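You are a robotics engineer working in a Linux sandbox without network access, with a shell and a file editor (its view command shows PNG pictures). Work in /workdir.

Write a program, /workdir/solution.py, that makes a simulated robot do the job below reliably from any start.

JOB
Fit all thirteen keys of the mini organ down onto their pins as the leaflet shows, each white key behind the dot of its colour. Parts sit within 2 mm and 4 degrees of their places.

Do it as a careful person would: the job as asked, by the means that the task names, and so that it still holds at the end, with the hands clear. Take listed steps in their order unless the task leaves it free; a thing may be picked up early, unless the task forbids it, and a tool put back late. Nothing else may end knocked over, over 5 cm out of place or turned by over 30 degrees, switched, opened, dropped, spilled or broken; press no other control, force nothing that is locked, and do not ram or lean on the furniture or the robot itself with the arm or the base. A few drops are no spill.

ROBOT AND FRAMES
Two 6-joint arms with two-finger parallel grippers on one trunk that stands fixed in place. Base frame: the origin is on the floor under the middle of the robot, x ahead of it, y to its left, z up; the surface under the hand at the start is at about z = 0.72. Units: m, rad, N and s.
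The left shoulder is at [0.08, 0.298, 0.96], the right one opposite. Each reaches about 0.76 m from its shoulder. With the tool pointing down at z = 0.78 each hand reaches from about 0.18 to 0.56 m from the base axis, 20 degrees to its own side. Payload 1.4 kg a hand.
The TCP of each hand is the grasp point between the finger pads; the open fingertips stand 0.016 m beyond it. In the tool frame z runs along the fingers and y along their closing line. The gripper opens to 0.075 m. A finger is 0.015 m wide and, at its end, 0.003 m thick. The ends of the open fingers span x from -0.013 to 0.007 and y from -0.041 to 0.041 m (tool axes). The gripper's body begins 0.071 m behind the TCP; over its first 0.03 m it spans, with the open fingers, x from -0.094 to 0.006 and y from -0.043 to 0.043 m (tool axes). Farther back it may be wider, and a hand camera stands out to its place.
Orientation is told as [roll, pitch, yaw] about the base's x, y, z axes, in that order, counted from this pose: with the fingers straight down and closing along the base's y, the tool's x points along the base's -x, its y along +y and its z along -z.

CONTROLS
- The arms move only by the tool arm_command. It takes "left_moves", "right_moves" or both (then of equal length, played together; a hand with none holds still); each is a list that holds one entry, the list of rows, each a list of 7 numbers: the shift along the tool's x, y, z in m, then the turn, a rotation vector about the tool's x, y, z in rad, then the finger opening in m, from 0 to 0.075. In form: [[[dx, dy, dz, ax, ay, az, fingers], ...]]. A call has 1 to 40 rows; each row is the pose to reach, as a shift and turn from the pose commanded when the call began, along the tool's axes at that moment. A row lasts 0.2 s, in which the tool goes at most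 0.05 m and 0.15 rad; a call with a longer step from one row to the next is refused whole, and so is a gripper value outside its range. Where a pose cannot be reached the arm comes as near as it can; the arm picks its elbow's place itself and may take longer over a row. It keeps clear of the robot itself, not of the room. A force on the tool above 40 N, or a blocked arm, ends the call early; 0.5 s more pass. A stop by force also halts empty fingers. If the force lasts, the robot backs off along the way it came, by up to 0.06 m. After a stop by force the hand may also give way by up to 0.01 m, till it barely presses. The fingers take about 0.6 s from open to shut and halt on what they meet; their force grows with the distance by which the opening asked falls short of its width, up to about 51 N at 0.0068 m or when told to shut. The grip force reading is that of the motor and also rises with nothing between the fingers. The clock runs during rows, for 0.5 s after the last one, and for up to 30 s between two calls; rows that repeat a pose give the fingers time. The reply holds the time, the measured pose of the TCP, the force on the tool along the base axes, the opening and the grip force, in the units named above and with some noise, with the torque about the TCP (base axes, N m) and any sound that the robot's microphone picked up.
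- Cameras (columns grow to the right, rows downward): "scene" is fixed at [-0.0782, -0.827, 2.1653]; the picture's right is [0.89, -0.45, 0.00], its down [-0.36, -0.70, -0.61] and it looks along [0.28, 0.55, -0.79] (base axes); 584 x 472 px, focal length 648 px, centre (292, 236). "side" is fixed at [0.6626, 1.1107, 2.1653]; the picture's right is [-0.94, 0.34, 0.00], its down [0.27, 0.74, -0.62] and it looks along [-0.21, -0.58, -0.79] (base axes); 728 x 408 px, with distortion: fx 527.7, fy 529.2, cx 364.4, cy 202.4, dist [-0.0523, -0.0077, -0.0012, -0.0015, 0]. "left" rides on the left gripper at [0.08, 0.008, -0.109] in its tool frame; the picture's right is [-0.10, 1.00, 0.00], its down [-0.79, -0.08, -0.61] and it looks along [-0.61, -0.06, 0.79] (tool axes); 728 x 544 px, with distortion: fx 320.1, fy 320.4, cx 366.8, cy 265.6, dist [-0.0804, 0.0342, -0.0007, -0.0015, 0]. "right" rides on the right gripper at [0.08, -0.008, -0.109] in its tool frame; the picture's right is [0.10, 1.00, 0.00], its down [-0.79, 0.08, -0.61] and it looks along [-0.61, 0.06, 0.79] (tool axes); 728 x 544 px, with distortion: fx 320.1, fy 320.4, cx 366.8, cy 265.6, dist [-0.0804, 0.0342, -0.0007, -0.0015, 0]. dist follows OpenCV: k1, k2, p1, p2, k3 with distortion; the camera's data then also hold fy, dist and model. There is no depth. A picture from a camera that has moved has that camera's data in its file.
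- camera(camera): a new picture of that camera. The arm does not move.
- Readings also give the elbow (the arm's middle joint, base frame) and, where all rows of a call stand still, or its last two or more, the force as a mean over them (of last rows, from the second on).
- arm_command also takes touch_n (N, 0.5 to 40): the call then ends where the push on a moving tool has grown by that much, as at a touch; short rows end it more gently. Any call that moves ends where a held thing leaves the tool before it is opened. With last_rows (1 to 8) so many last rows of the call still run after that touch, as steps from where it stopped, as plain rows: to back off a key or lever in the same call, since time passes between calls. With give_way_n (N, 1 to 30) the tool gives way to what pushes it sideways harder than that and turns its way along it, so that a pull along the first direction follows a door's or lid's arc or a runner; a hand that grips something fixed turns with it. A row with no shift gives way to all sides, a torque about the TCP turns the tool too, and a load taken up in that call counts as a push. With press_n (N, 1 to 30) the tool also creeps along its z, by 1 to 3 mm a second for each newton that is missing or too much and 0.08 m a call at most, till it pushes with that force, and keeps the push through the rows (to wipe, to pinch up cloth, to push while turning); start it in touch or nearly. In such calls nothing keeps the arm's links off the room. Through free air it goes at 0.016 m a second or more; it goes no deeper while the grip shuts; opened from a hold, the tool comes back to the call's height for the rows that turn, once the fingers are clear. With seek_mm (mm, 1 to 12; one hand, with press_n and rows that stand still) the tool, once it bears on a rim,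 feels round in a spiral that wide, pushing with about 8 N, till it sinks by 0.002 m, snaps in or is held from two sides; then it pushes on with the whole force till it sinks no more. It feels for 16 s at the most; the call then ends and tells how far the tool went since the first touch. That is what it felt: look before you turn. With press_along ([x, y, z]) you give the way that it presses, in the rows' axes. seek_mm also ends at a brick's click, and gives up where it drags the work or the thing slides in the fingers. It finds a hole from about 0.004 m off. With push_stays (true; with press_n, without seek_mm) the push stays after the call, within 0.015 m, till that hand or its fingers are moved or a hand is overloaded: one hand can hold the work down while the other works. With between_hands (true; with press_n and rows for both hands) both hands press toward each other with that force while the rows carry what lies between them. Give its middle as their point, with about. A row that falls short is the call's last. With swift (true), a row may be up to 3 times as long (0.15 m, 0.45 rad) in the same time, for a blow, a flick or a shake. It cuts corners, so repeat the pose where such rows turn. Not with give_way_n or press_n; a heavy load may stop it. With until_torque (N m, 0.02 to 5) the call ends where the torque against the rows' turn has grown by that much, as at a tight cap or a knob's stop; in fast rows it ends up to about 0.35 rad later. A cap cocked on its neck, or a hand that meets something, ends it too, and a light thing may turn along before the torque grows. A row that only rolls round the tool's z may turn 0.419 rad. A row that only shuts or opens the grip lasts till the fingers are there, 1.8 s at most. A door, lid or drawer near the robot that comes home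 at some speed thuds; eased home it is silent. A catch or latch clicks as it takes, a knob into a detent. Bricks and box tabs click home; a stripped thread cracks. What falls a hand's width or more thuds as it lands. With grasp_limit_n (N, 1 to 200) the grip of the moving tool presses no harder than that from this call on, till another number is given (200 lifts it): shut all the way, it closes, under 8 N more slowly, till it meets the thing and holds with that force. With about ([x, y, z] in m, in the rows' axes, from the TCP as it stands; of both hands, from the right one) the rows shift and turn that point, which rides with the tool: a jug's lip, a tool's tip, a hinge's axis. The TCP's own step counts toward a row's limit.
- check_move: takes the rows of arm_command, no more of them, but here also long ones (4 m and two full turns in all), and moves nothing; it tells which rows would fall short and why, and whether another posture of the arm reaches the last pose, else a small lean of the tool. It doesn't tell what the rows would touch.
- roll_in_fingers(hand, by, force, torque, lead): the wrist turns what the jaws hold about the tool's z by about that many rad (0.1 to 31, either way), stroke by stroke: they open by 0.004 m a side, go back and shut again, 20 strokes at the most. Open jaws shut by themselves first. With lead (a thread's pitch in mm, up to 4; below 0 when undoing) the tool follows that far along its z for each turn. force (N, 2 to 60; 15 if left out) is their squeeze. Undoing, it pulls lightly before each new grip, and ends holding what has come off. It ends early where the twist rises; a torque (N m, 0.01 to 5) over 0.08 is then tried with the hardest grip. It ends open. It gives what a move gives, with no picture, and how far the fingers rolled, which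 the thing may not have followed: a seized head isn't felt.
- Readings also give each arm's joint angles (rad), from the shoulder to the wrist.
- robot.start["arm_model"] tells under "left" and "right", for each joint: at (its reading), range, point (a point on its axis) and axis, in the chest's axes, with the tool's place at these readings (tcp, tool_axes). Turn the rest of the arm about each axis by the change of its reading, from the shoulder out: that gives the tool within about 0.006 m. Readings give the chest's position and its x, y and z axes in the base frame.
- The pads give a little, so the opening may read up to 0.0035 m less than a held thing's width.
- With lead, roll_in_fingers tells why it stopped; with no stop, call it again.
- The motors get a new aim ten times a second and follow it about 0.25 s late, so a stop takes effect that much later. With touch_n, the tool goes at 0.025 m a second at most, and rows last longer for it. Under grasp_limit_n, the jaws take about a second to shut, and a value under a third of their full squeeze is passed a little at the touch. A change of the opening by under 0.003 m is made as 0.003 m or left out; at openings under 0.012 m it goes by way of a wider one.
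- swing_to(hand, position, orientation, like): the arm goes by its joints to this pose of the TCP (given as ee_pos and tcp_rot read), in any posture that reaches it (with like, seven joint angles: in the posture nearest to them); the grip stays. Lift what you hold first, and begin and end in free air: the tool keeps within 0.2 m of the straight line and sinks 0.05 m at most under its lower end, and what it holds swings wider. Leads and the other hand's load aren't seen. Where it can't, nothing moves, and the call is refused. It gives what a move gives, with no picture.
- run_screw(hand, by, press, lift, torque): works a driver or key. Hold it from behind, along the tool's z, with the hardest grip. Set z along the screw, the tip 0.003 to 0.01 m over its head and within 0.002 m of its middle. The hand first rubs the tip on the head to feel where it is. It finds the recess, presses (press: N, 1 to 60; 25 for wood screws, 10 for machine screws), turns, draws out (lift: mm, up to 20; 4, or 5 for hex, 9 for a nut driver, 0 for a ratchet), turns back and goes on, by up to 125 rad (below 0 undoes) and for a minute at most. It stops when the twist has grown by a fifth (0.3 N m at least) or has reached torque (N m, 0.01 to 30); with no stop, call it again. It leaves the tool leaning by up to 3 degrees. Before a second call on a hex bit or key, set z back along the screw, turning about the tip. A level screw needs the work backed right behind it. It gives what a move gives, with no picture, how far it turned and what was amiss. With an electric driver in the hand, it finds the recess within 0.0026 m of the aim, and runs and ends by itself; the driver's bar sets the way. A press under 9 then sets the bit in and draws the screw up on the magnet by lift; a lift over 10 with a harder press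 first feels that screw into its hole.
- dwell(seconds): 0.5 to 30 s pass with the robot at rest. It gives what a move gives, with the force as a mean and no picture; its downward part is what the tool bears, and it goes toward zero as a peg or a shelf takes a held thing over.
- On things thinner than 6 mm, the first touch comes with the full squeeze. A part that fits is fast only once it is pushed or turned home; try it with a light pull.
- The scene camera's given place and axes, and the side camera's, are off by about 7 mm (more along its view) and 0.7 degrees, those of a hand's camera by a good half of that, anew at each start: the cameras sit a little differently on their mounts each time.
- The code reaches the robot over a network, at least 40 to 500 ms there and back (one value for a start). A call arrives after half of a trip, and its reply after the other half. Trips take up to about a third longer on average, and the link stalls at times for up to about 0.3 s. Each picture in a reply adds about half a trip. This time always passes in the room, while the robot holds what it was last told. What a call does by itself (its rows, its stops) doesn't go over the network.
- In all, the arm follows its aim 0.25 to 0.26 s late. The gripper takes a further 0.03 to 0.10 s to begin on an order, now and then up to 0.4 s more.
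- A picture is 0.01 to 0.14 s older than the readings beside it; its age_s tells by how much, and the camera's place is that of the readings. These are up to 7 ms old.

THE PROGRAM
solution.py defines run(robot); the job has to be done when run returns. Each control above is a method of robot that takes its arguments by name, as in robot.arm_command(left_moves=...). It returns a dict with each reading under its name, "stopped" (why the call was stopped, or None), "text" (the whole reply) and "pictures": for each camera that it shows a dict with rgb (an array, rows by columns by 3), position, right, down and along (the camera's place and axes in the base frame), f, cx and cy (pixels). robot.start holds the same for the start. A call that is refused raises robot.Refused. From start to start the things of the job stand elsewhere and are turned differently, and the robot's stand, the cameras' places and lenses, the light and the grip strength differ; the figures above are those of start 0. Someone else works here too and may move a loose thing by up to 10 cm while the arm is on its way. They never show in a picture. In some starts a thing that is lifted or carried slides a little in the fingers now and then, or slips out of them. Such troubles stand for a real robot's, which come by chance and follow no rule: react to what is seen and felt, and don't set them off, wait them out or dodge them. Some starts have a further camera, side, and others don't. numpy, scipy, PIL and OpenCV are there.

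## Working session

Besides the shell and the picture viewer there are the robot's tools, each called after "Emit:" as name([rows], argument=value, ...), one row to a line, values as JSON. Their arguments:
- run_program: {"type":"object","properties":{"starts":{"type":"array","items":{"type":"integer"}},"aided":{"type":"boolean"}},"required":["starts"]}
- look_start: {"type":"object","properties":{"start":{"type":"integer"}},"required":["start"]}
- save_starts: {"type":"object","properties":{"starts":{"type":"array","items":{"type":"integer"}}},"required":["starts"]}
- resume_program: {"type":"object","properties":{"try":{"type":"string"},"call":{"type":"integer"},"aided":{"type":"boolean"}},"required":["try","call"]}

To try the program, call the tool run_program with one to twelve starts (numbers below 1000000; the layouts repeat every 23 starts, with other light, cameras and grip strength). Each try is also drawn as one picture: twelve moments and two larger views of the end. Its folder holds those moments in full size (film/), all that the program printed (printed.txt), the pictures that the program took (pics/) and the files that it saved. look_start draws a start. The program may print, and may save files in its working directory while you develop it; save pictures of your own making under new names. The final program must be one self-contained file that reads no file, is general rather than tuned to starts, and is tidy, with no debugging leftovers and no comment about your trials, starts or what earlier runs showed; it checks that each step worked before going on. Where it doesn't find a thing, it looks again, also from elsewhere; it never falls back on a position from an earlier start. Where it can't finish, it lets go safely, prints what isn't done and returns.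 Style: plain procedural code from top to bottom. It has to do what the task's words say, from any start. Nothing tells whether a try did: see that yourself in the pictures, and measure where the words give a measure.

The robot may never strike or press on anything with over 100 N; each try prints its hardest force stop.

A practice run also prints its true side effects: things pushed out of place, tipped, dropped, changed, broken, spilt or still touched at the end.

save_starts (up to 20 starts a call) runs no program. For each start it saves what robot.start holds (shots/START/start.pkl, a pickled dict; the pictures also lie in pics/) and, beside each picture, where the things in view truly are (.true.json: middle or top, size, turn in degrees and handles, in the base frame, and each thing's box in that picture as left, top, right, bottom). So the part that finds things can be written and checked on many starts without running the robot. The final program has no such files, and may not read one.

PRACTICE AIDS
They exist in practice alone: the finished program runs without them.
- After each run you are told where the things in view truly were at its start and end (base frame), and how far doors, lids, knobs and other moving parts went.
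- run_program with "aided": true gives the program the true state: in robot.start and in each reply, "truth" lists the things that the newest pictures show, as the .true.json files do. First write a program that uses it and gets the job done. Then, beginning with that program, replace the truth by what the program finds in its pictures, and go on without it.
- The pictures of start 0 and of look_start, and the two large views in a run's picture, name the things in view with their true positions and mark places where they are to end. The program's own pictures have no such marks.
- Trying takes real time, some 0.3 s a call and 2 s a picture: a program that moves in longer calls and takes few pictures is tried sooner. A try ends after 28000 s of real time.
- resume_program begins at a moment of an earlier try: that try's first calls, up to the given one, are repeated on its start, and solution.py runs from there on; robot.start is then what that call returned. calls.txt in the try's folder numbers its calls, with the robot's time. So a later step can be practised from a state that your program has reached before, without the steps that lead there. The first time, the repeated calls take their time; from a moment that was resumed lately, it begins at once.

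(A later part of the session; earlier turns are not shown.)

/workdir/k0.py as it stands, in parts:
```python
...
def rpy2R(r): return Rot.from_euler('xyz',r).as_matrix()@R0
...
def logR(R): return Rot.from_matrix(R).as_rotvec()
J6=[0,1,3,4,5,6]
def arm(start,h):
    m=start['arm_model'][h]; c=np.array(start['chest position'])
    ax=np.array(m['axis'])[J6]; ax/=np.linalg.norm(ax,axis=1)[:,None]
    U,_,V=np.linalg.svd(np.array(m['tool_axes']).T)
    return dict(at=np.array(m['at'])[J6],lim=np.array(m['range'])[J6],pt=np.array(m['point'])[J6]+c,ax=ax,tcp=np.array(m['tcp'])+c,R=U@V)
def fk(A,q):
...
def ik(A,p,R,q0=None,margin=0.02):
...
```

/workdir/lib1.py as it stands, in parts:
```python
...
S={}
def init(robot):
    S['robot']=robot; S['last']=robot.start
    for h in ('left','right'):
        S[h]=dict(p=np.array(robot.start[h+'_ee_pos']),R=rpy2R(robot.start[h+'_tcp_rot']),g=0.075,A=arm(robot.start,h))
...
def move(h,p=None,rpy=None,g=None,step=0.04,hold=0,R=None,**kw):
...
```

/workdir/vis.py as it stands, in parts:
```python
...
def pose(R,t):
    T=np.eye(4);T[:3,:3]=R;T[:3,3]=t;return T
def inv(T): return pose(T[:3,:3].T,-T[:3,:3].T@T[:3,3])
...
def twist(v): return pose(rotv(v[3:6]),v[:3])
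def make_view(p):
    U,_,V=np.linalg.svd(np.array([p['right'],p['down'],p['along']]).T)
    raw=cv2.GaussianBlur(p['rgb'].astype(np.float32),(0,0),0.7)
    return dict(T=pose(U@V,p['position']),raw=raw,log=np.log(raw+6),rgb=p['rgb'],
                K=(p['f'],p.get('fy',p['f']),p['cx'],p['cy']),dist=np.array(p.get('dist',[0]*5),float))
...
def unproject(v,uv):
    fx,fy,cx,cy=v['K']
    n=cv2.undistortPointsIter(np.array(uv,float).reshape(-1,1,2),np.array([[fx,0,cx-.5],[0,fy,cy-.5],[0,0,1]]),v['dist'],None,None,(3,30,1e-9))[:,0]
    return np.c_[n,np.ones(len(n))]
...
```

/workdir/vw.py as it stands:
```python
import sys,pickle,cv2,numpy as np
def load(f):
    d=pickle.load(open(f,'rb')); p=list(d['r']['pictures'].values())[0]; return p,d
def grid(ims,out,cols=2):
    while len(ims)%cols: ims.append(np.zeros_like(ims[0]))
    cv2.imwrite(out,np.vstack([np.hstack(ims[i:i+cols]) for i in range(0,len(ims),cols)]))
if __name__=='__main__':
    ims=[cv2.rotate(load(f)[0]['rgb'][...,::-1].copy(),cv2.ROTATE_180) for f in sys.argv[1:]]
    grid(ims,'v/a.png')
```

View /workdir/v/a.png

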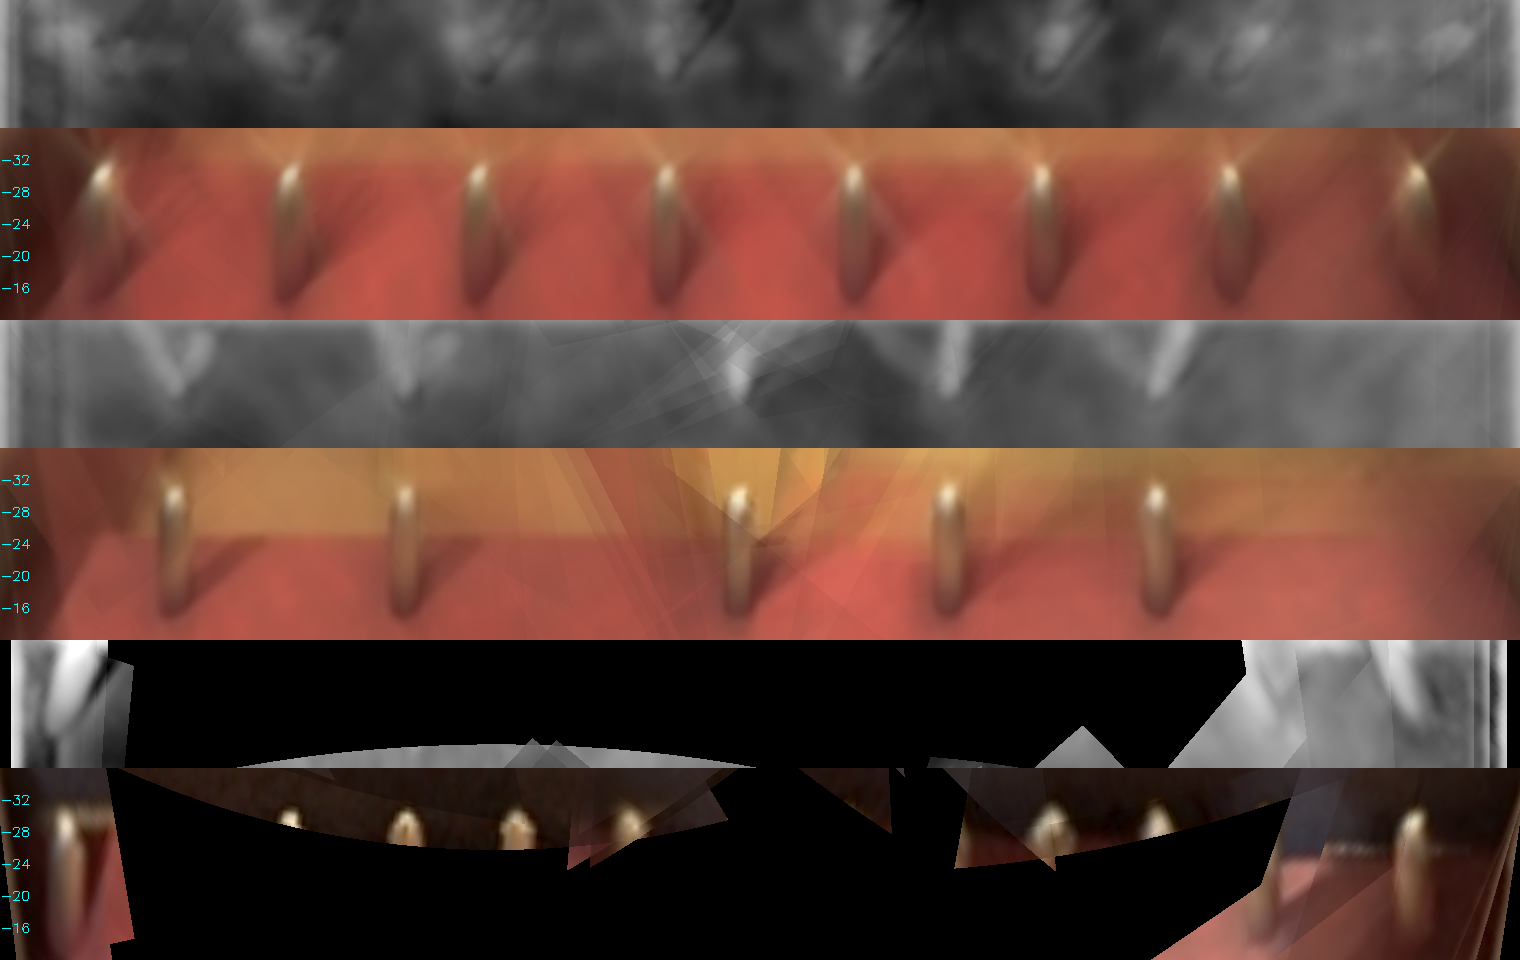

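```bash
cd /workdir
cat > t6.py <<'E'
from geo import *
import vw,glob
from scipy.optimize import least_squares
np.set_printoptions(precision=2,suppress=True,linewidth=200)
g,res,OB=pickle.load(open('bundle.pkl','rb'))
for s in (2,4,9,12):
  st=pickle.load(open(f'runs/006_start{s}/start.pkl','rb'))
  for h in ('left','right'):
    A=arm(st,h);D=[];ef=[]
    for f in res:
        if f'start{s}/{h}' in f:
            p,d=vw.load(f);v=make_view(p);L=d['last']
            Tt=pose(rpy2R(L[h+'_tcp_rot']),L[h+'_ee_pos']);q0=np.array(L[h+'_joint angles'])[J6]
            q,_=ik(A,Tt[:3,3],Tt[:3,:3],q0,0);ef.append(q-q0)
            D.append((q,inv(Tt)@v['T'],res[f],f.split('_')[-1][:2]))
    M=D[0][1].copy();M[:3,3]=np.mean([d[1][:3,3] for d in D],0)
    def resid(x,flex):
        o=[]
        for q,_,T,n in D:
            p,R,J,P=fk(A,q);qq=q+x[:6]
            if flex: qq=qq+np.r_[0,x[12]*J[2,1],x[13]*J[2,2],0,0,0]
            p,R,_,_=fk(A,qq);E=inv(T)@pose(R,p)@M@twist(x[6:12]);w=logR(E[:3,:3])
            o.append(np.r_[(E[:3,3]+np.cross(w,[0,0,.15]))*1e3,np.degrees(w)*3])
        return np.r_[np.ravel(o),x[:6]/0.05*.3,x[6:9]/0.004*.3,x[9:12]/0.007*.3,x[12:]/.05*.3]
    print(s,h,'fk-read mrad',np.abs(ef).max(0)*1e3,'mount',M[:3,3]*1e3)
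    for flex in (0,1):
        r=least_squares(resid,np.zeros(14),args=(flex,),loss='soft_l1',f_scale=.5);e=r.fun[:len(D)*6].reshape(-1,6)/[1,1,1,3,3,3]
        print('   off',np.degrees(r.x[:6]),'cam',r.x[6:9]*1e3,np.degrees(r.x[9:12]),r.x[12:],'rms',np.sqrt((e**2).mean(0)))
E
python3 t6.py
cat > exp5.py <<'E'
def run(robot):
    import sys
    out=sys.stdout; sys.stdout=open('log.txt','w')
    init(robot)
    move('right',[0.3,-0.35,0.98],[0,0,0])
    h='left';A=S[h]['A']
    move('left',[0.48,0.1,0.84],[0,-0.35,0])
    qc,_=ik(A,S[h]['p'],S[h]['R'])
    rec=[]
    seq=[0,10,20,22,24,26,28,30,28,26,24,22,20,18,16,14,12,10,8,6,4,2,0,-10,-20,-10,0,1,2,3,4,5,6,7,8]
    for a in seq:
        q=qc+a*1e-3*np.array([1,1,1,1,1,1]);p,R,_,_=fk(A,q)
        r=move(h,p,R=R,hold=0)
        qm,_=ik(A,np.array(r[h+'_ee_pos']),rpy2R(r[h+'_tcp_rot']),q)
        rec.append(np.r_[a,(qm-qc)*1e3,(np.array(r[h+'_joint angles'])[J6]-qc)*1e3])
    np.save('rec.npy',rec)
    sys.stdout.close(); sys.stdout=out
E
cat k0.py lib1.py exp5.py > solution.py
```

```text
2 left fk-read mrad [1.56 2.38 5.15 2.68 1.75 2.22] mount [  79.61    8.11 -110.64]
   off [ 0.04  0.02  0.26 -0.22 -0.14  0.27] cam [-0.22  0.54  1.  ] [-0.4   0.38  0.28] [0. 0.] rms [0.78 0.47 0.78 0.18 0.11 0.11]
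   off [ 0.05 -0.8   0.48 -0.37 -0.05  0.28] cam [-0.32  0.96  1.83] [-0.23  0.33  0.25] [-0.02 -0.01] rms [0.74 0.43 0.63 0.13 0.11 0.11]
2 right fk-read mrad [1.55 4.73 8.64 6.85 2.3  1.59] mount [  79.64   -7.37 -108.87]
   off [ 0.68 -0.13  0.5  -0.78  1.49  0.13] cam [ 4.62 -6.68 -1.  ] [-1.26 -0.03 -0.12] [0. 0.] rms [0.92 0.86 1.46 0.31 0.22 0.27]
   off [ 0.77 -0.93  0.4  -1.11  1.66  0.19] cam [ 4.41 -6.05 -0.03] [-0.99  0.02 -0.08] [-0.01 -0.05] rms [0.94 0.74 1.53 0.18 0.22 0.26]
4 left fk-read mrad [0.9  2.46 3.84 3.4  1.45 0.68] mount [  80.34    8.15 -110.41]
   off [-0.05  0.08  0.07 -0.02 -0.37 -0.17] cam [ 2.69 -3.55  4.38] [-0.66 -0.35 -0.35] [0. 0.] rms [0.65 0.44 0.29 0.17 0.16 0.12]
   off [-0.04 -0.13  0.   -0.11 -0.32 -0.16] cam [ 2.7  -3.34  4.53] [-0.59 -0.38 -0.37] [-0.   -0.02] rms [0.64 0.42 0.28 0.15 0.16 0.12]
4 right fk-read mrad [1.65 1.8  3.73 3.07 2.06 1.16] mount [  80.56   -7.37 -109.04]
   off [-0.68  0.82 -0.39  1.79 -0.49 -3.24] cam [-0.62  4.75  0.25] [-0.73 -0.33 -0.31] [0. 0.] rms [1.34 1.45 0.96 0.26 0.13 0.16]
   off [-0.46 -0.42  0.41  1.37 -0.12 -3.02] cam [-1.39  6.79  0.94] [-0.52 -0.11 -0.12] [-0.03 -0.  ] rms [1.64 1.17 0.97 0.11 0.16 0.18]
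9 left fk-read mrad [1.68 2.23 3.68 2.64 1.31 1.77] mount [  80.34    7.54 -110.39]
   off [-0.25 -0.03  0.33 -0.49 -0.81  1.66] cam [ 1.99 -3.91  5.43] [-0.43 -0.32 -0.36] [0. 0.] rms [0.91 0.68 0.57 0.17 0.19 0.14]
   off [-0.2  -0.74  0.53 -0.63 -0.76  1.72] cam [ 1.97 -3.41  6.06] [-0.29 -0.31 -0.35] [-0.02 -0.01] rms [0.88 0.66 0.56 0.13 0.19 0.14]
9 right fk-read mrad [1.17 2.5  1.71 2.35 1.26 1.25] mount [  80.24   -8.43 -109.15]
   off [-0.29  0.18  0.23 -0.64 -1.39 -0.11] cam [-0.99 -1.64  1.25] [-0.71  0.56  0.42] [0. 0.] rms [1.06 4.77 2.89 1.71 1.32 1.45]
   off [-0.22 -1.08  0.75 -0.87 -1.32 -0.03] cam [-0.92 -0.81  2.38] [-0.49  0.54  0.41] [-0.04  0.01] rms [0.96 4.6  2.81 1.72 1.36 1.47]
12 left fk-read mrad [1.55 1.5  1.92 2.32 0.87 1.76] mount [  80.26    7.56 -110.4 ]
   off [ 0.12 -0.15  0.18 -0.42 -0.37 -1.94] cam [ 0.62 -2.11 -5.57] [-1.01  0.11  0.11] [0. 0.] rms [1.24 0.6  0.64 0.2  0.14 0.15]
   off [ 0.16 -1.2   0.59 -0.61 -0.34 -1.91] cam [ 0.75 -1.46 -4.4 ] [-0.8   0.11  0.11] [-0.03 -0.  ] rms [1.27 0.59 0.61 0.13 0.14 0.14]
12 right fk-read mrad [1.92 3.23 7.61 5.16 2.06 2.28] mount [  80.21   -8.34 -109.05]
   off [-0.62  0.2  -0.04 -1.5  -2.72 -2.06] cam [  3.55 -10.43  -6.17] [-1.43 -0.37 -0.47] [0. 0.] rms [2.02 0.97 1.37 0.3  0.17 0.25]
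   off [-0.46 -0.9   0.17 -1.61 -2.54 -1.91] cam [ 2.98 -9.94 -4.46] [-1.19 -0.32 -0.39] [-0.03 -0.02] rms [1.89 1.02 1.49 0.19 0.17 0.24]
```

Emit:
run_program(starts=[2,29])

```text
start 2: the program ran to its end; ended at 35 s after 37 calls; force stops 0; side effects: none; picture: runs/007_start2/film.png
truly, at the start (base frame, m): red-dot key middle [0.386, 0.363, 0.73], turned -69.0 degrees; orange-dot key middle [0.565, -0.101, 0.73], turned -107.0 degrees; yellow-dot key middle [0.518, 0.268, 0.73], turned -87.0 degrees; green-dot key middle [0.336, -0.178, 0.73], turned -92.0 degrees; blue-dot key middle [0.371, -0.101, 0.73], turned -89.0 degrees; purple-dot key middle [0.538, 0.361, 0.73], turned -78.0 degrees; pink-dot key middle [0.62, -0.167, 0.73], turned -90.0 degrees; black-dot key middle [0.362, 0.281, 0.73], turned -72.0 degrees; sharp key middle [0.329, 0.193, 0.736], turned -86.0 degrees; sharp key middle [0.348, 0.137, 0.736], turned -83.0 degrees; sharp key middle [0.31, 0.082, 0.736], turned -89.0 degrees; sharp key middle [0.359, 0.051, 0.736], turned -89.0 degrees; sharp key middle [0.367, -0.031, 0.736], turned -40.0 degrees; key frame middle [0.522, 0.1, 0.736], turned -90.0 degrees; album tin middle [0.348, 0.505, 0.728], turned -6.0 degrees; badge box middle [0.463, 0.505, 0.728], turned 7.0 degrees
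truly, at the end (base frame, m): red-dot key middle [0.386, 0.363, 0.73], turned -69.0 degrees; orange-dot key middle [0.565, -0.101, 0.73], turned -107.0 degrees; yellow-dot key middle [0.518, 0.268, 0.73], turned -87.0 degrees; green-dot key middle [0.336, -0.178, 0.73], turned -92.0 degrees; blue-dot key middle [0.371, -0.101, 0.73], turned -89.0 degrees; purple-dot key middle [0.538, 0.361, 0.73], turned -78.0 degrees; pink-dot key middle [0.62, -0.167, 0.73], turned -90.0 degrees; black-dot key middle [0.362, 0.281, 0.73], turned -72.0 degrees; sharp key middle [0.329, 0.193, 0.736], turned -86.0 degrees; sharp key middle [0.348, 0.137, 0.736], turned -83.0 degrees; sharp key middle [0.31, 0.082, 0.736], turned -89.0 degrees; sharp key middle [0.359, 0.051, 0.736], turned -89.0 degrees; sharp key middle [0.367, -0.031, 0.736], turned -40.0 degrees; key frame middle [0.522, 0.1, 0.736], turned -90.0 degrees; leaflet middle [0.82, 0.134, 0.853], turned -95.0 degrees; badge box middle [0.463, 0.505, 0.728], turned 7.0 degrees

start 29: the program ran to its end; ended at 39 s after 37 calls; force stops 0; side effects: none; picture: runs/007_start29/film.png
truly, at the start (base frame, m): red-dot key middle [0.541, 0.256, 0.73], turned -95.0 degrees; orange-dot key middle [0.635, -0.281, 0.73], turned -81.0 degrees; yellow-dot key middle [0.628, 0.103, 0.73], turned -83.0 degrees; green-dot key middle [0.48, -0.326, 0.73], turned -90.0 degrees; blue-dot key middle [0.473, -0.231, 0.73], turned -89.0 degrees; purple-dot key middle [0.648, 0.195, 0.73], turned -88.0 degrees; pink-dot key middle [0.649, -0.342, 0.73], turned -97.0 degrees; black-dot key middle [0.463, 0.107, 0.73], turned -99.0 degrees; sharp key middle [0.416, 0.031, 0.736], turned -89.0 degrees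; sharp key middle [0.414, -0.016, 0.736], turned -91.0 degrees; sharp key middle [0.435, -0.063, 0.736], turned -82.0 degrees; sharp key middle [0.443, -0.107, 0.736], turned -97.0 degrees; sharp key middle [0.418, -0.149, 0.736], turned -85.0 degrees; brown mailer right front ear middle [0.426, 0.572, 0.721], turned to -0.0 degrees (shut 90.0, open 0.0); album tin middle [0.448, 0.355, 0.728], turned -6.0 degrees; brown mailer right inner wall middle [0.523, 0.481, 0.721], turned to 0.0 degrees (shut 90.0, open 0.0)
truly, at the end (base frame, m): red-dot key middle [0.541, 0.256, 0.73], turned -95.0 degrees; orange-dot key middle [0.635, -0.281, 0.73], turned -81.0 degrees; yellow-dot key middle [0.628, 0.103, 0.73], turned -83.0 degrees; green-dot key middle [0.48, -0.326, 0.73], turned -90.0 degrees; blue-dot key middle [0.473, -0.231, 0.73], turned -89.0 degrees; purple-dot key middle [0.648, 0.195, 0.73], turned -88.0 degrees; pink-dot key middle [0.649, -0.342, 0.73], turned -97.0 degrees; black-dot key middle [0.463, 0.107, 0.73], turned -99.0 degrees; sharp key middle [0.416, 0.031, 0.736], turned -89.0 degrees; sharp key middle [0.414, -0.016, 0.736], turned -91.0 degrees; sharp key middle [0.435, -0.063, 0.736], turned -82.0 degrees; sharp key middle [0.443, -0.107, 0.736], turned -97.0 degrees; sharp key middle [0.418, -0.149, 0.736], turned -85.0 degrees; key frame middle [0.622, -0.05, 0.736], turned -90.0 degrees; album tin middle [0.448, 0.355, 0.728], turned -6.0 degrees; trackball ball middle [0.674, 0.274, 0.744], turned 0.0 degrees
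truly, parts that move: brown mailer right front ear turns from 90 (shut) to 0 (open) degrees: -0 at the start, -0 to -0 on the way, -0 at the end; brown mailer right inner wall turns from 90 (shut) to 0 (open) degrees: 0 at the start, 0 to 0 on the way, 0 at the end
```

```bash
cd /workdir; python3 - <<'E'
import numpy as np
np.set_printoptions(precision=1,suppress=True,linewidth=200)
a=np.load('runs/007_start2/rec.npy');b=np.load('runs/007_start29/rec.npy')
for r,s in zip(a,b): print('%4d'%r[0],' '.join('%5.1f'%x for x in r[7:]),' | ',' '.join('%5.1f'%x for x in s[7:]),' | ',' '.join('%5.1f'%x for x in s[1:7]))
E
```

```text
   0   1.2  -4.2  -1.3  11.0  -4.5   0.5  |   -2.5 -11.9   5.1   7.1  -2.4  -4.2  |   -2.6 -12.5   7.3   5.7  -1.2  -2.3
  10   9.2   4.8  -0.3  15.0   7.5   6.5  |    4.5  -4.9  17.1   8.1   6.6   0.8  |    3.9  -5.0  15.2  11.2   5.2   2.1
  20  16.2  11.8  20.7  20.0  16.5  16.5  |   11.5   4.1  33.1  15.1  14.6  13.8  |   11.6   2.8  34.5  13.7  15.0  13.7
  22  20.2  14.8  20.7  23.0  16.5  18.5  |   16.5   6.1  33.1  17.1  14.6  13.8  |   17.6   7.4  29.6  20.9  15.5  12.8
  24  22.2  16.8  22.7  25.0  18.5  25.5  |   18.5  14.1  31.1  22.1  16.6  21.8  |   19.5  15.9  30.8  23.8  17.6  22.0
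  26  23.2  21.8  22.7  29.0  21.5  25.5  |   23.5  18.1  31.1  22.1  23.6  21.8  |   24.8  17.5  31.6  22.3  23.5  24.5
  28  27.2  23.8  29.7  23.0  21.5  25.5  |   25.5  20.1  31.1  26.1  21.6  23.8  |   25.0  21.1  30.3  26.0  22.3  23.5
  30  25.2  23.8  31.7  30.0  21.5  25.5  |   25.5  20.1  35.1  24.1  21.6  23.8  |   26.3  20.2  34.1  23.4  22.6  24.9
  28  23.2  25.8  24.7  34.0  20.5  23.5  |   27.5  21.1  35.1  24.1  27.6  23.8  |   27.0  21.2  35.7  23.7  26.3  24.0
  26  25.2  23.8  27.7  25.0  21.5  25.5  |   23.5  21.1  31.1  26.1  25.6  23.8  |   23.9  21.7  31.4  25.7  24.9  23.7
  24  25.2  23.8  19.7  32.0  23.5  25.5  |   22.5  23.1  19.1  29.1  21.6  23.8  |   22.3  24.8  16.7  30.6  22.7  23.1
  22  27.2  23.8  15.7  30.0  23.5  25.5  |   23.5  25.1  19.1  29.1  23.6  23.8  |   23.4  25.3  17.9  29.6  22.1  22.4
  20  22.2  21.8  24.7  16.0  20.5  21.5  |   23.5  23.1  21.1  19.1  23.6  23.8  |   23.3  22.9  22.6  17.2  22.0  22.8
  18  22.2  21.8  13.7  23.0  20.5  23.5  |   22.5  23.1  17.1  22.1  21.6  21.8  |   23.1  23.9  16.1  23.6  23.8  22.8
  16  18.2  20.8  15.7  18.0  20.5  21.5  |   20.5  21.1  17.1  19.1  21.6  21.8  |   19.6  22.5  15.8  20.7  21.6  22.6
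  14  16.2  21.8  12.7  22.0  20.5  20.5  |   16.5  20.1  17.1  10.1  16.6  21.8  |   17.3  19.4  17.8  10.0  18.0  22.4
  12  15.2  20.8   6.7  18.0  20.5  20.5  |   18.5  18.1  17.1  12.1  16.6  16.8  |   18.5  17.6  16.9  13.4  15.3  16.1
  10  13.2  20.8   6.7  16.0  18.5  11.5  |   11.5  14.1  15.1   5.1  11.6  11.8  |   12.5  14.7  14.1   5.3  12.6  13.1
   8   8.2  20.8   5.7  13.0  11.5  11.5  |    9.5  14.1   8.1  12.1  11.6   9.8  |    9.9  13.5   9.9  10.0  11.3   8.6
   6   8.2  16.8  -5.3  13.0  13.5  13.5  |    9.5  14.1   3.1  12.1  11.6   9.8  |   10.6  15.0   3.5  11.9  11.8  11.7
   4   6.2  14.8  -3.3   6.0   9.5   4.5  |    8.5  11.1   5.1   3.1   6.6   9.8  |    8.3  12.1   3.8   3.8   6.1  10.8
   2   4.2  13.8  -1.3   6.0   9.5   4.5  |    4.5  13.1   0.1   8.1   6.6   7.8  |    5.1  13.3  -2.7  10.9   5.2   8.1
   0  -0.8   7.8  -1.3   4.0   0.5   4.5  |   -0.5   7.1   0.1   1.1  -2.4   0.8  |    0.0   6.8   1.5   0.8  -2.0   1.4
 -10  -9.8  -0.2 -15.3  -1.0  -9.5  -7.5  |   -9.5  -0.9  -8.9  -5.9  -4.4  -4.2  |   -8.5  -1.8  -8.9  -6.1  -5.0  -3.9
 -20 -16.8 -11.2 -21.3 -17.0 -18.5 -16.5  |  -17.5 -11.9 -22.9 -13.9 -14.4 -18.2  |  -18.2 -10.7 -23.3 -13.7 -14.8 -17.9
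 -10 -12.8  -9.2 -14.3  -8.0 -16.5 -14.5  |  -12.5 -11.9 -12.9 -13.9  -9.4 -16.2  |  -13.3 -10.6 -13.5 -14.7  -9.6 -15.6
   0  -2.8  -9.2  -1.3  -3.0  -0.5  -2.5  |   -3.5  -6.9   5.1  -6.9  -4.4  -4.2  |   -3.5  -7.2   5.2  -6.7  -4.3  -2.7
   1  -0.8  -4.2  -0.3   4.0  -2.5  -2.5  |   -3.5  -7.9   7.1  -5.9  -4.4  -2.2  |   -3.6  -7.3   5.8  -5.4  -5.2  -2.5
   2  -0.8  -6.2   1.7   2.0  -0.5  -2.5  |   -3.5  -4.9   7.1   0.1  -4.4  -2.2  |   -3.3  -4.4   5.5  -0.1  -5.0  -2.9
   3  -0.8  -4.2   1.7   2.0  -0.5  -2.5  |   -0.5  -4.9   7.1   0.1   0.6  -2.2  |   -1.2  -3.8   5.0   0.1   0.4  -2.8
   4   1.2  -0.2   3.7   6.0  -0.5  -2.5  |    1.5  -2.9  14.1  -3.9   0.6  -0.2  |    1.6  -2.5  12.0  -3.0  -0.2  -0.4
   5   1.2  -0.2   3.7   4.0  -0.5  -2.5  |    1.5   2.1   8.1   5.1  -0.4  -0.2  |    0.4   1.7   7.6   5.3   0.1  -0.3
   6   3.2   4.8   3.7  13.0   0.5   4.5  |    1.5   0.1   8.1   5.1  -0.4  -0.2  |    1.8   0.7   8.1   5.0   0.9   0.9
   7   3.2   2.8   3.7   9.0   0.5   4.5  |    4.5   0.1  12.1   1.1  -0.4   0.8  |    4.4   0.0  11.6   3.2   0.7   1.7
   8   3.2   2.8   5.7   8.0   0.5   4.5  |    6.5   0.1  12.1   3.1   6.6   9.8  |    7.6   1.8  10.3   3.7   7.3  11.5
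```

```bash
cd /workdir; cat > exp5.py <<'E'
def run(robot):
    import sys
    out=sys.stdout; sys.stdout=open('log.txt','w')
    init(robot)
    move('right',[0.3,-0.35,0.98],[0,0,0])
    h='left';A=S[h]['A']
    p0=np.array([0.48,0.1,0.84])
    move('left',p0,[0,-0.35,0])
    qc,_=ik(A,S[h]['p'],S[h]['R'])
    f=open('rec.txt','w')
    def rec(n,r): print('%-10s'%n,np.round((np.array(r[h+'_ee_pos'])-p0)*1e3,1),np.round((np.array(r[h+'_tcp_rot'])-[0,-.35,0])*1e3),np.round((np.array(r[h+'_joint angles'])[J6]-qc)*1e3),r['clock'],file=f)
    for i in range(3): rec('dwell',robot.dwell(seconds=0.5))
    for i in range(4): rec('zero',move(h))
    for i in range(2): rec('zero x5',move(h,hold=5))
    for i in range(10): rec('y%.1f'%(i*.3),move(h,p0+[0,i*.0003,0]))
    for k in range(3):
        rec('up',move(h,p0+[0,0,0.03]))
        rec('down',move(h,p0))
        rec('dwell',robot.dwell(seconds=0.5))
    for k in range(3):
        rec('up',move(h,p0+[0,0,0.03]))
        rec('slowdown',move(h,p0,step=0.002))
    for i in range(1,9): rec('z-%d'%(2*i),move(h,p0+[0,0,-i*.002]))
    f.close();sys.stdout.close(); sys.stdout=out
E
cat k0.py lib1.py exp5.py > solution.py
```

```text
(no output)
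```

Emit:
run_program(starts=[2])

```text
start 2: the program ran to its end; ended at 54 s after 44 calls; force stops 0; side effects: none; picture: runs/008_start2/film.png
truly, at the start (base frame, m): red-dot key middle [0.386, 0.363, 0.73], turned -69.0 degrees; orange-dot key middle [0.565, -0.101, 0.73], turned -107.0 degrees; yellow-dot key middle [0.518, 0.268, 0.73], turned -87.0 degrees; green-dot key middle [0.336, -0.178, 0.73], turned -92.0 degrees; blue-dot key middle [0.371, -0.101, 0.73], turned -89.0 degrees; purple-dot key middle [0.538, 0.361, 0.73], turned -78.0 degrees; pink-dot key middle [0.62, -0.167, 0.73], turned -90.0 degrees; black-dot key middle [0.362, 0.281, 0.73], turned -72.0 degrees; sharp key middle [0.329, 0.193, 0.736], turned -86.0 degrees; sharp key middle [0.348, 0.137, 0.736], turned -83.0 degrees; sharp key middle [0.31, 0.082, 0.736], turned -89.0 degrees; sharp key middle [0.359, 0.051, 0.736], turned -89.0 degrees; sharp key middle [0.367, -0.031, 0.736], turned -40.0 degrees; key frame middle [0.522, 0.1, 0.736], turned -90.0 degrees; album tin middle [0.348, 0.505, 0.728], turned -6.0 degrees; badge box middle [0.463, 0.505, 0.728], turned 7.0 degrees
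truly, at the end (base frame, m): red-dot key middle [0.386, 0.363, 0.73], turned -69.0 degrees; orange-dot key middle [0.565, -0.101, 0.73], turned -107.0 degrees; yellow-dot key middle [0.518, 0.268, 0.73], turned -87.0 degrees; green-dot key middle [0.336, -0.178, 0.73], turned -92.0 degrees; blue-dot key middle [0.371, -0.101, 0.73], turned -89.0 degrees; purple-dot key middle [0.538, 0.361, 0.73], turned -78.0 degrees; pink-dot key middle [0.62, -0.167, 0.73], turned -90.0 degrees; black-dot key middle [0.362, 0.281, 0.73], turned -72.0 degrees; sharp key middle [0.329, 0.193, 0.736], turned -86.0 degrees; sharp key middle [0.348, 0.137, 0.736], turned -83.0 degrees; sharp key middle [0.31, 0.082, 0.736], turned -89.0 degrees; sharp key middle [0.359, 0.051, 0.736], turned -89.0 degrees; sharp key middle [0.367, -0.031, 0.736], turned -40.0 degrees; key frame middle [0.522, 0.1, 0.736], turned -90.0 degrees; leaflet middle [0.82, 0.134, 0.853], turned -95.0 degrees; badge box middle [0.463, 0.505, 0.728], turned 7.0 degrees
```

```bash
cd /workdir; cat runs/008_start2/rec.txt
```

```text
dwell      [-1.8 -0.5  2.2] [-1.  4.  0.] [ 1. -4. -1. 11. -5.  1.] 4.9
dwell      [-1.7 -0.5  2.2] [-1.  4.  0.] [ 1. -4. -1. 11. -5.  1.] 6.1
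dwell      [-1.7 -0.6  2.2] [-1.  4.  0.] [ 1. -4. -3. 11. -5.  1.] 7.3
zero       [-1.7 -0.6  2.2] [-1.  4.  0.] [ 1. -4. -3. 11. -5.  1.] 8.1
zero       [-1.7 -0.6  2.2] [-1.  4.  0.] [ 1. -4. -3. 11. -5.  1.] 9.0
zero       [-1.6 -0.6  2.2] [-1.  4.  0.] [ 1. -4. -3. 11. -5.  1.] 9.9
zero       [-1.6 -0.7  2.2] [-1.  4.  0.] [ 1. -4. -3. 11. -5.  1.] 10.8
zero x5    [-1.6 -0.7  2.2] [-1.  4.  0.] [ 1. -4. -3. 11. -5.  1.] 12.7
zero x5    [-1.5 -0.8  2.3] [-1.  4.  0.] [ 1. -4. -3. 11. -5.  1.] 14.5
y0.0       [-1.5 -0.8  2.3] [-1.  4.  0.] [ 1. -4. -3. 11. -5.  1.] 15.4
y0.3       [-1.3 -0.6  2.3] [-3.  4.  0.] [ 1. -4. -5. 11. -5.  1.] 16.3
y0.6       [-1.3 -0.6  2.4] [-3.  4.  2.] [ 1. -4. -5. 11. -5.  1.] 17.4
y0.9       [-0.9 -0.1  2.3] [-3.  4.  2.] [-1. -4. -5. 11. -5.  1.] 18.2
y1.2       [-0.9 -1.   2.8] [-3.  2.  0.] [ 1. -4. -5. 11. -5.  1.] 19.1
y1.5       [-0.8  0.1  2.6] [-3.  2.  2.] [-1. -4. -5. 11. -5.  1.] 20.1
y1.8       [-0.6  0.1  2.7] [-4.  3.  3.] [-1. -4. -5.  9. -5.  1.] 20.9
y2.1       [-0.6  0.1  2.6] [-4.  3.  3.] [-1. -4. -5.  9. -5.  1.] 21.8
y2.4       [-0.4  0.6  2.4] [-4.  3.  3.] [-3. -4. -3.  9. -5.  1.] 22.7
y2.7       [0.1 1.8 2.1] [-4.  3.  3.] [-4. -2. -3.  9. -5. -0.] 23.6
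up         [-0.8  0.6 23.3] [ 5. 17.  0.] [ -3. -14. -75. 107.  -5.  -0.] 24.5
down       [ 2.  -1.8  4.8] [-7. -6.  2.] [  1.  -4. -14.   9.  -3.   1.] 25.4
dwell      [ 2.2 -1.3  5. ] [-7. -6.  4.] [ -1.  -4. -14.   9.  -3.   1.] 26.5
up         [-1.   0.1 22.4] [ 3. 15. -2.] [ -1. -14. -69. 100.  -3.   1.] 27.5
down       [ 3.6 -1.7  5.5] [-9. -8.  3.] [ -3.  -0. -22.  11.  -3.   1.] 28.4
dwell      [ 3.4 -2.   5.7] [-9. -8.  3.] [ -1.  -0. -22.  13.  -3.   1.] 29.6
up         [-1.1  0.2 22.3] [ 5. 17. -2.] [ -1. -14. -69. 102.  -3.   1.] 30.4
down       [ 2.5 -0.7  5.2] [-7. -8.  4.] [ -3.  -4. -14.   8.  -3.  -0.] 31.3
dwell      [ 2.  -0.7  4.8] [-7. -6.  3.] [ -3.  -4. -12.   8.  -3.   1.] 32.5
up         [-1.5  1.3 25.4] [ 3. 15.  0.] [ -3. -23. -68. 105.  -3.  -0.] 33.4
slowdown   [ 0.9 -0.1  3.5] [-5. -3.  3.] [-3. -6. -5.  6. -3. -0.] 37.2
up         [-1.4  1.8 23.4] [ 4. 15.  2.] [ -4. -21. -62.  98.  -3.  -0.] 38.1
slowdown   [ 0.7 -0.6  3.9] [-5. -5.  1.] [-1. -6. -5.  6. -3.  1.] 42.0
up         [-2.4  2.2 24.4] [ 4. 15.  0.] [ -4. -27. -57.  98.  -3.  -0.] 42.9
slowdown   [ 1.2 -1.2  3.2] [-5. -3.  2.] [ -1.  -2. -10.   8.  -3.   1.] 46.7
z-2        [ 0.8 -0.9  1.8] [-5. -3.  2.] [-1. -0. -5.  1. -3.  1.] 47.6
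z-4        [ 0.4 -0.6 -1.2] [-3.  1.  2.] [-1.  3. -1. -3. -3.  1.] 48.5
z-6        [ 1.4 -1.2 -2.2] [-5. -2.  2.] [ -1.   7.  -0. -10.  -3.   1.] 49.4
z-8        [ 1.5 -1.  -4.1] [-5. -4.  2.] [ -1.   8.   6. -19.  -3.   1.] 50.2
z-10       [ 0.4 -0.8 -6.5] [-5. -3.  2.] [ -1.   8.  14. -26.  -3.   1.] 51.1
z-12       [ 0.4 -0.5 -8.8] [-5. -1.  2.] [ -1.  12.  16. -33.  -3.   1.] 52.0
z-14       [  0.8  -0.8 -10.9] [-5. -3.  2.] [ -1.  15.  20. -38.  -3.   1.] 52.9
z-16       [  0.7  -0.6 -12.8] [-5. -3.  2.] [ -1.  17.  25. -48.  -3.   1.] 53.8
```

```bash
cd /workdir
python3 - <<'E'
from vw import *
o=[]
for f in ['runs/003_start1/leaf2','runs/006_start4/left_f1','runs/006_start2/right_f3','runs/005_start1/u2','runs/006_start12/right_f4','runs/006_start9/left_f2']:
    im=load(f+'.pkl')[0]['rgb'][...,::-1][200:440,130:610]
    im=(255*(im/255.)**0.5).astype(np.uint8)
    im=cv2.resize(im,None,fx=2,fy=2,interpolation=cv2.INTER_CUBIC)
    o.append(im)
grid(o,'v/a.png',2)
E
```

```text
(no output)
```

View /workdir/v/a.png

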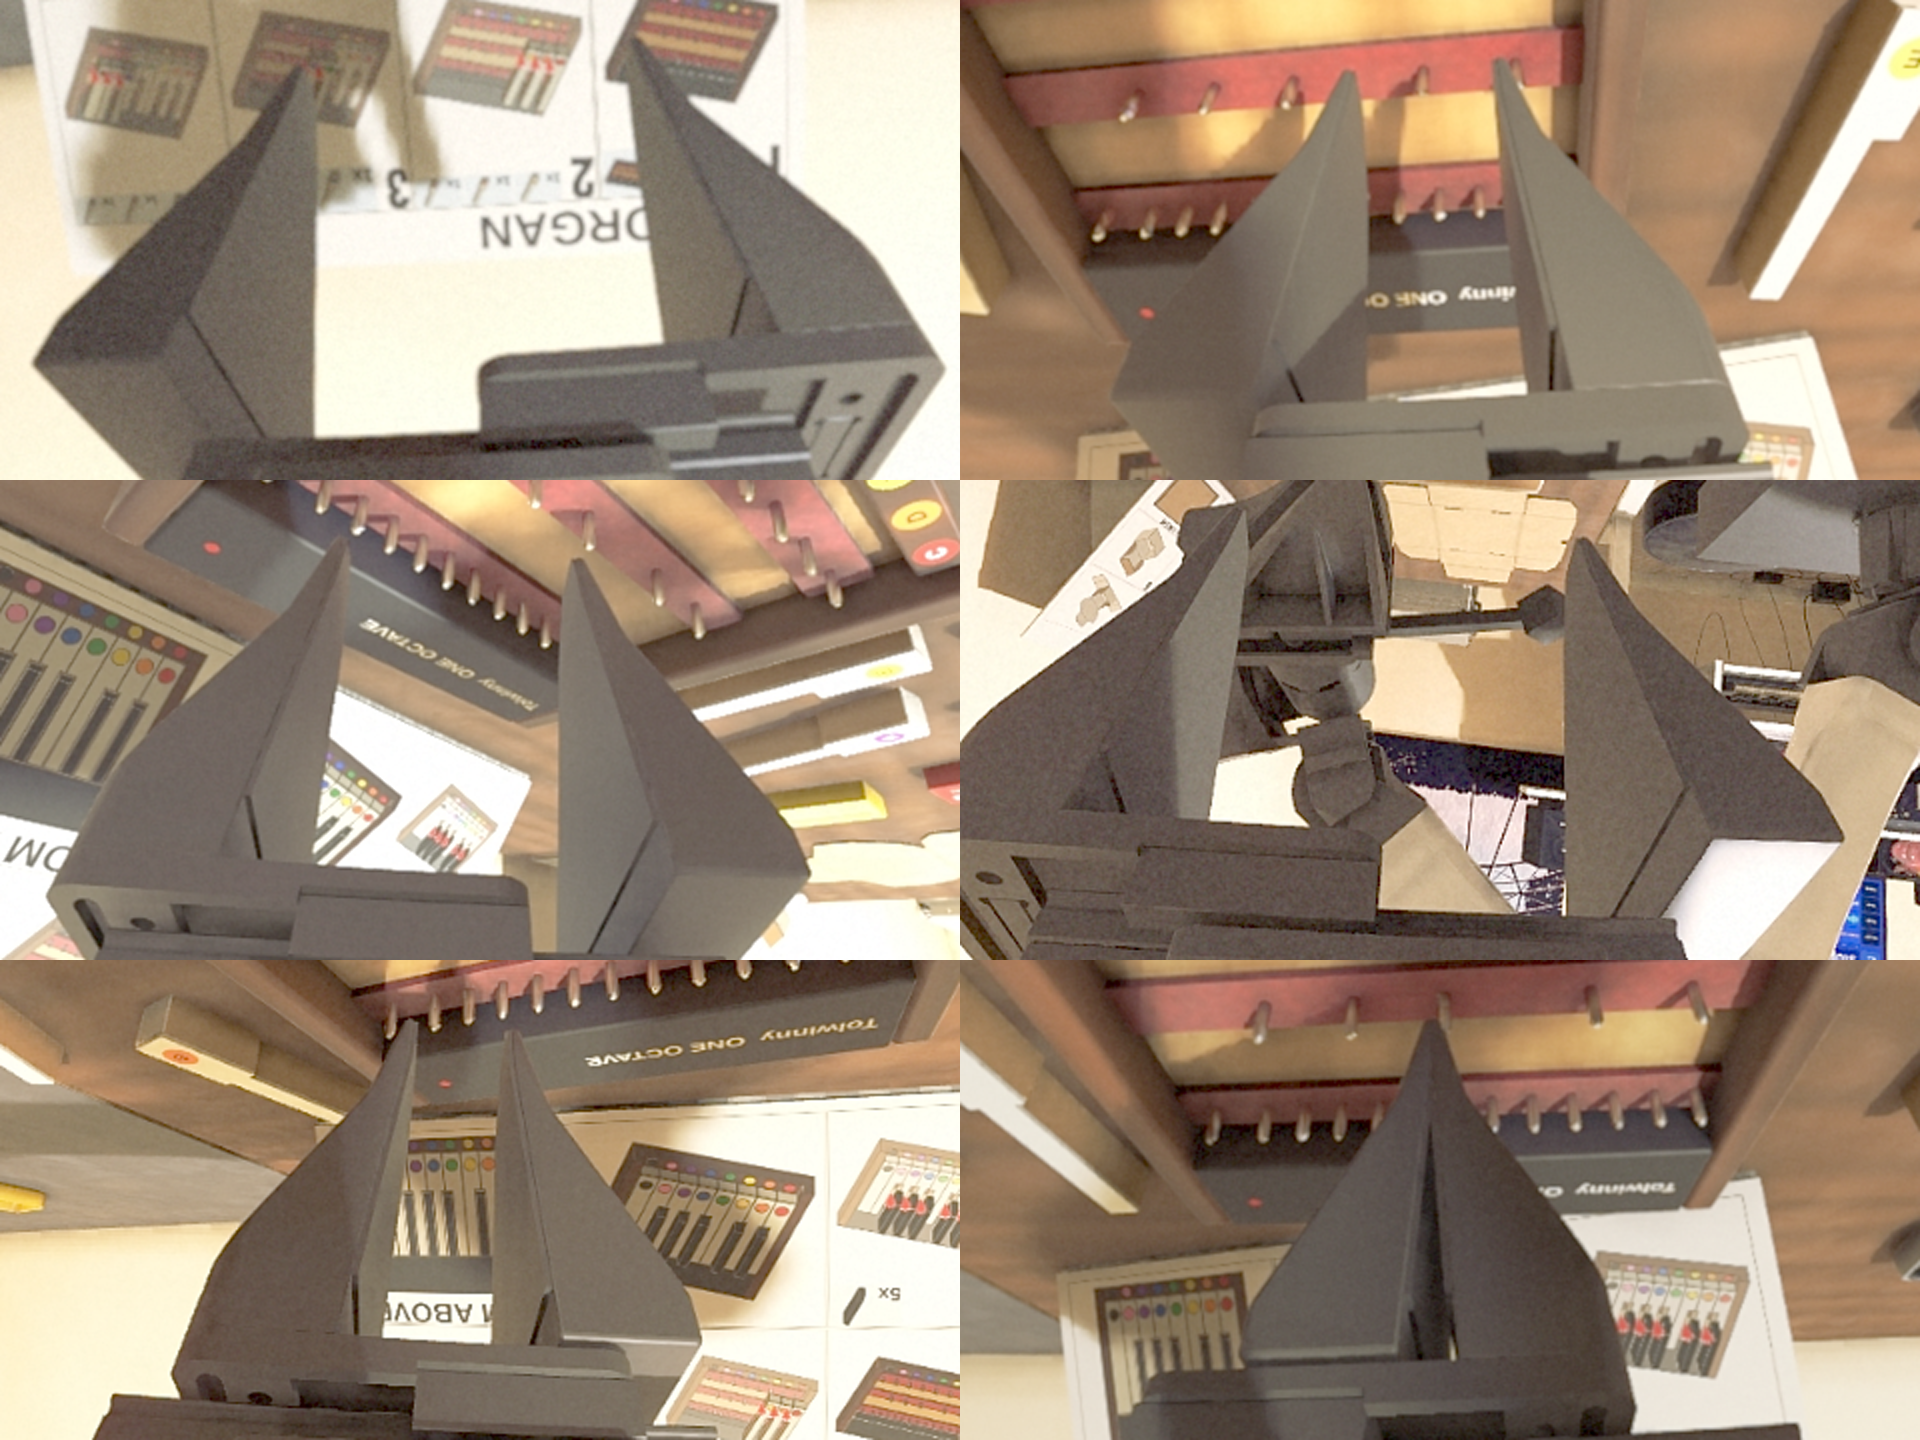

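```bash
cd /workdir; cat > t7.py <<'E'
from geo import *
import vw,glob
np.set_printoptions(precision=1,suppress=True,linewidth=200)
p,d=vw.load('runs/003_start1/leaf2.pkl');v=make_view(p);L=d['last']
M=inv(pose(rpy2R(L['left_tcp_rot']),L['left_ee_pos']))@v['T']
def bp(pts,ax,val):
    r=unproject(v,pts)@M[:3,:3].T;return (M[:3,3]+r*((val-M[ax,3])/r[:,ax])[:,None])*1e3
print(bp([(283,234),(288,245),(288,330),(287,415),(225,358)],1,-.0375))
print(bp([(446,218.5),(444,230),(453,300),(462,367.5),(504,338)],1,.0375))
print(bp([(280,235),(257.5,267.5),(210,310),(160,359),(146.5,381)],0,.007))
print(bp([(450,219),(475,250),(520,292.5),(570,335),(602.5,385),(380,378),(595,362)],0,.007))
for s in range(0,23,3):
    st=pickle.load(open(f'shots/{s}/start.pkl','rb'))
    for h in ('left','right'):
        v=make_view(st['pictures'][h]);M=inv(pose(rpy2R(st[h+'_tcp_rot']),st[h+'_ee_pos']))@v['T']
        print(s,h,M[:3,3]*1e3,np.degrees(logR(M[:3,:3])),v['K'],st['pictures'][h]['rgb'].shape,end=' | ')
    print()
E
python3 t7.py
```

```text
[[  7.9 -37.5  21.2]
 [  0.3 -37.5  23.6]
 [-23.8 -37.5  -7.9]
 [-43.2 -37.5 -36.9]
 [ 13.  -37.5 -50.2]]
[[  4.3  37.5  28.5]
 [ -3.7  37.5  31.4]
 [-25.5  37.5   4.9]
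 [-43.   37.5 -19.6]
 [ 10.1  37.5 -47.5]]
[[  7.  -39.3  22.1]
 [  7.  -43.4  -1.8]
 [  7.  -54.4 -24.6]
 [  7.  -62.6 -44.7]
 [  7.  -62.7 -52.3]]
[[  7.   38.1  23.1]
 [  7.   42.3  -2. ]
 [  7.   50.  -27.4]
 [  7.   57.1 -45.9]
 [  7.   57.2 -61.5]
 [  7.    3.6 -54.9]
 [  7.   59.  -55.1]]
0 left [  80.6    8.  -111.1] [-28.4 -31.4  91.7] (320.1, 320.4, 366.8, 265.6) (544, 728, 3) | 0 right [  80.9   -7.6 -109.1] [-30.4 -27.7  81.1] (320.1, 320.4, 366.8, 265.6) (544, 728, 3) | 
3 left [  80.3    7.7 -110.5] [-28.4 -31.4  91.7] (320.1, 320.4, 366.8, 265.6) (544, 728, 3) | 3 right [  79.9   -8.2 -109.2] [-30.5 -27.7  81.1] (320.1, 320.4, 366.8, 265.6) (544, 728, 3) | 
6 left [  79.6    7.5 -110.4] [-28.5 -31.2  91.7] (320.1, 320.4, 366.8, 265.6) (544, 728, 3) | 6 right [  79.8   -8.3 -109.2] [-30.7 -27.7  81.1] (320.1, 320.4, 366.8, 265.6) (544, 728, 3) | 
9 left [  80.3    7.8 -110.7] [-28.5 -31.5  91.8] (320.1, 320.4, 366.8, 265.6) (544, 728, 3) | 9 right [  80.2   -8.7 -109. ] [-30.7 -27.8  81.1] (320.1, 320.4, 366.8, 265.6) (544, 728, 3) | 
12 left [  80.2    7.4 -110.3] [-28.4 -31.3  91.8] (320.1, 320.4, 366.8, 265.6) (544, 728, 3) | 12 right [  80.5   -8.6 -109.1] [-30.7 -27.7  81.2] (320.1, 320.4, 366.8, 265.6) (544, 728, 3) | 
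15 left [  80.7    8.3 -110.3] [-28.4 -31.4  91.8] (320.1, 320.4, 366.8, 265.6) (544, 728, 3) | 15 right [  80.6   -7.8 -109.1] [-30.5 -27.8  81. ] (320.1, 320.4, 366.8, 265.6) (544, 728, 3) | 
18 left [  80.4    8.3 -110.6] [-28.5 -31.3  91.8] (320.1, 320.4, 366.8, 265.6) (544, 728, 3) | 18 right [  80.6   -7.4 -109.1] [-30.6 -27.6  81.2] (320.1, 320.4, 366.8, 265.6) (544, 728, 3) | 
21 left [  80.5    7.6 -110.6] [-28.4 -31.4  91.7] (320.1, 320.4, 366.8, 265.6) (544, 728, 3) | 21 right [  80.3   -8.3 -109.2] [-30.4 -27.8  81. ] (320.1, 320.4, 366.8, 265.6) (544, 728, 3) | 
```

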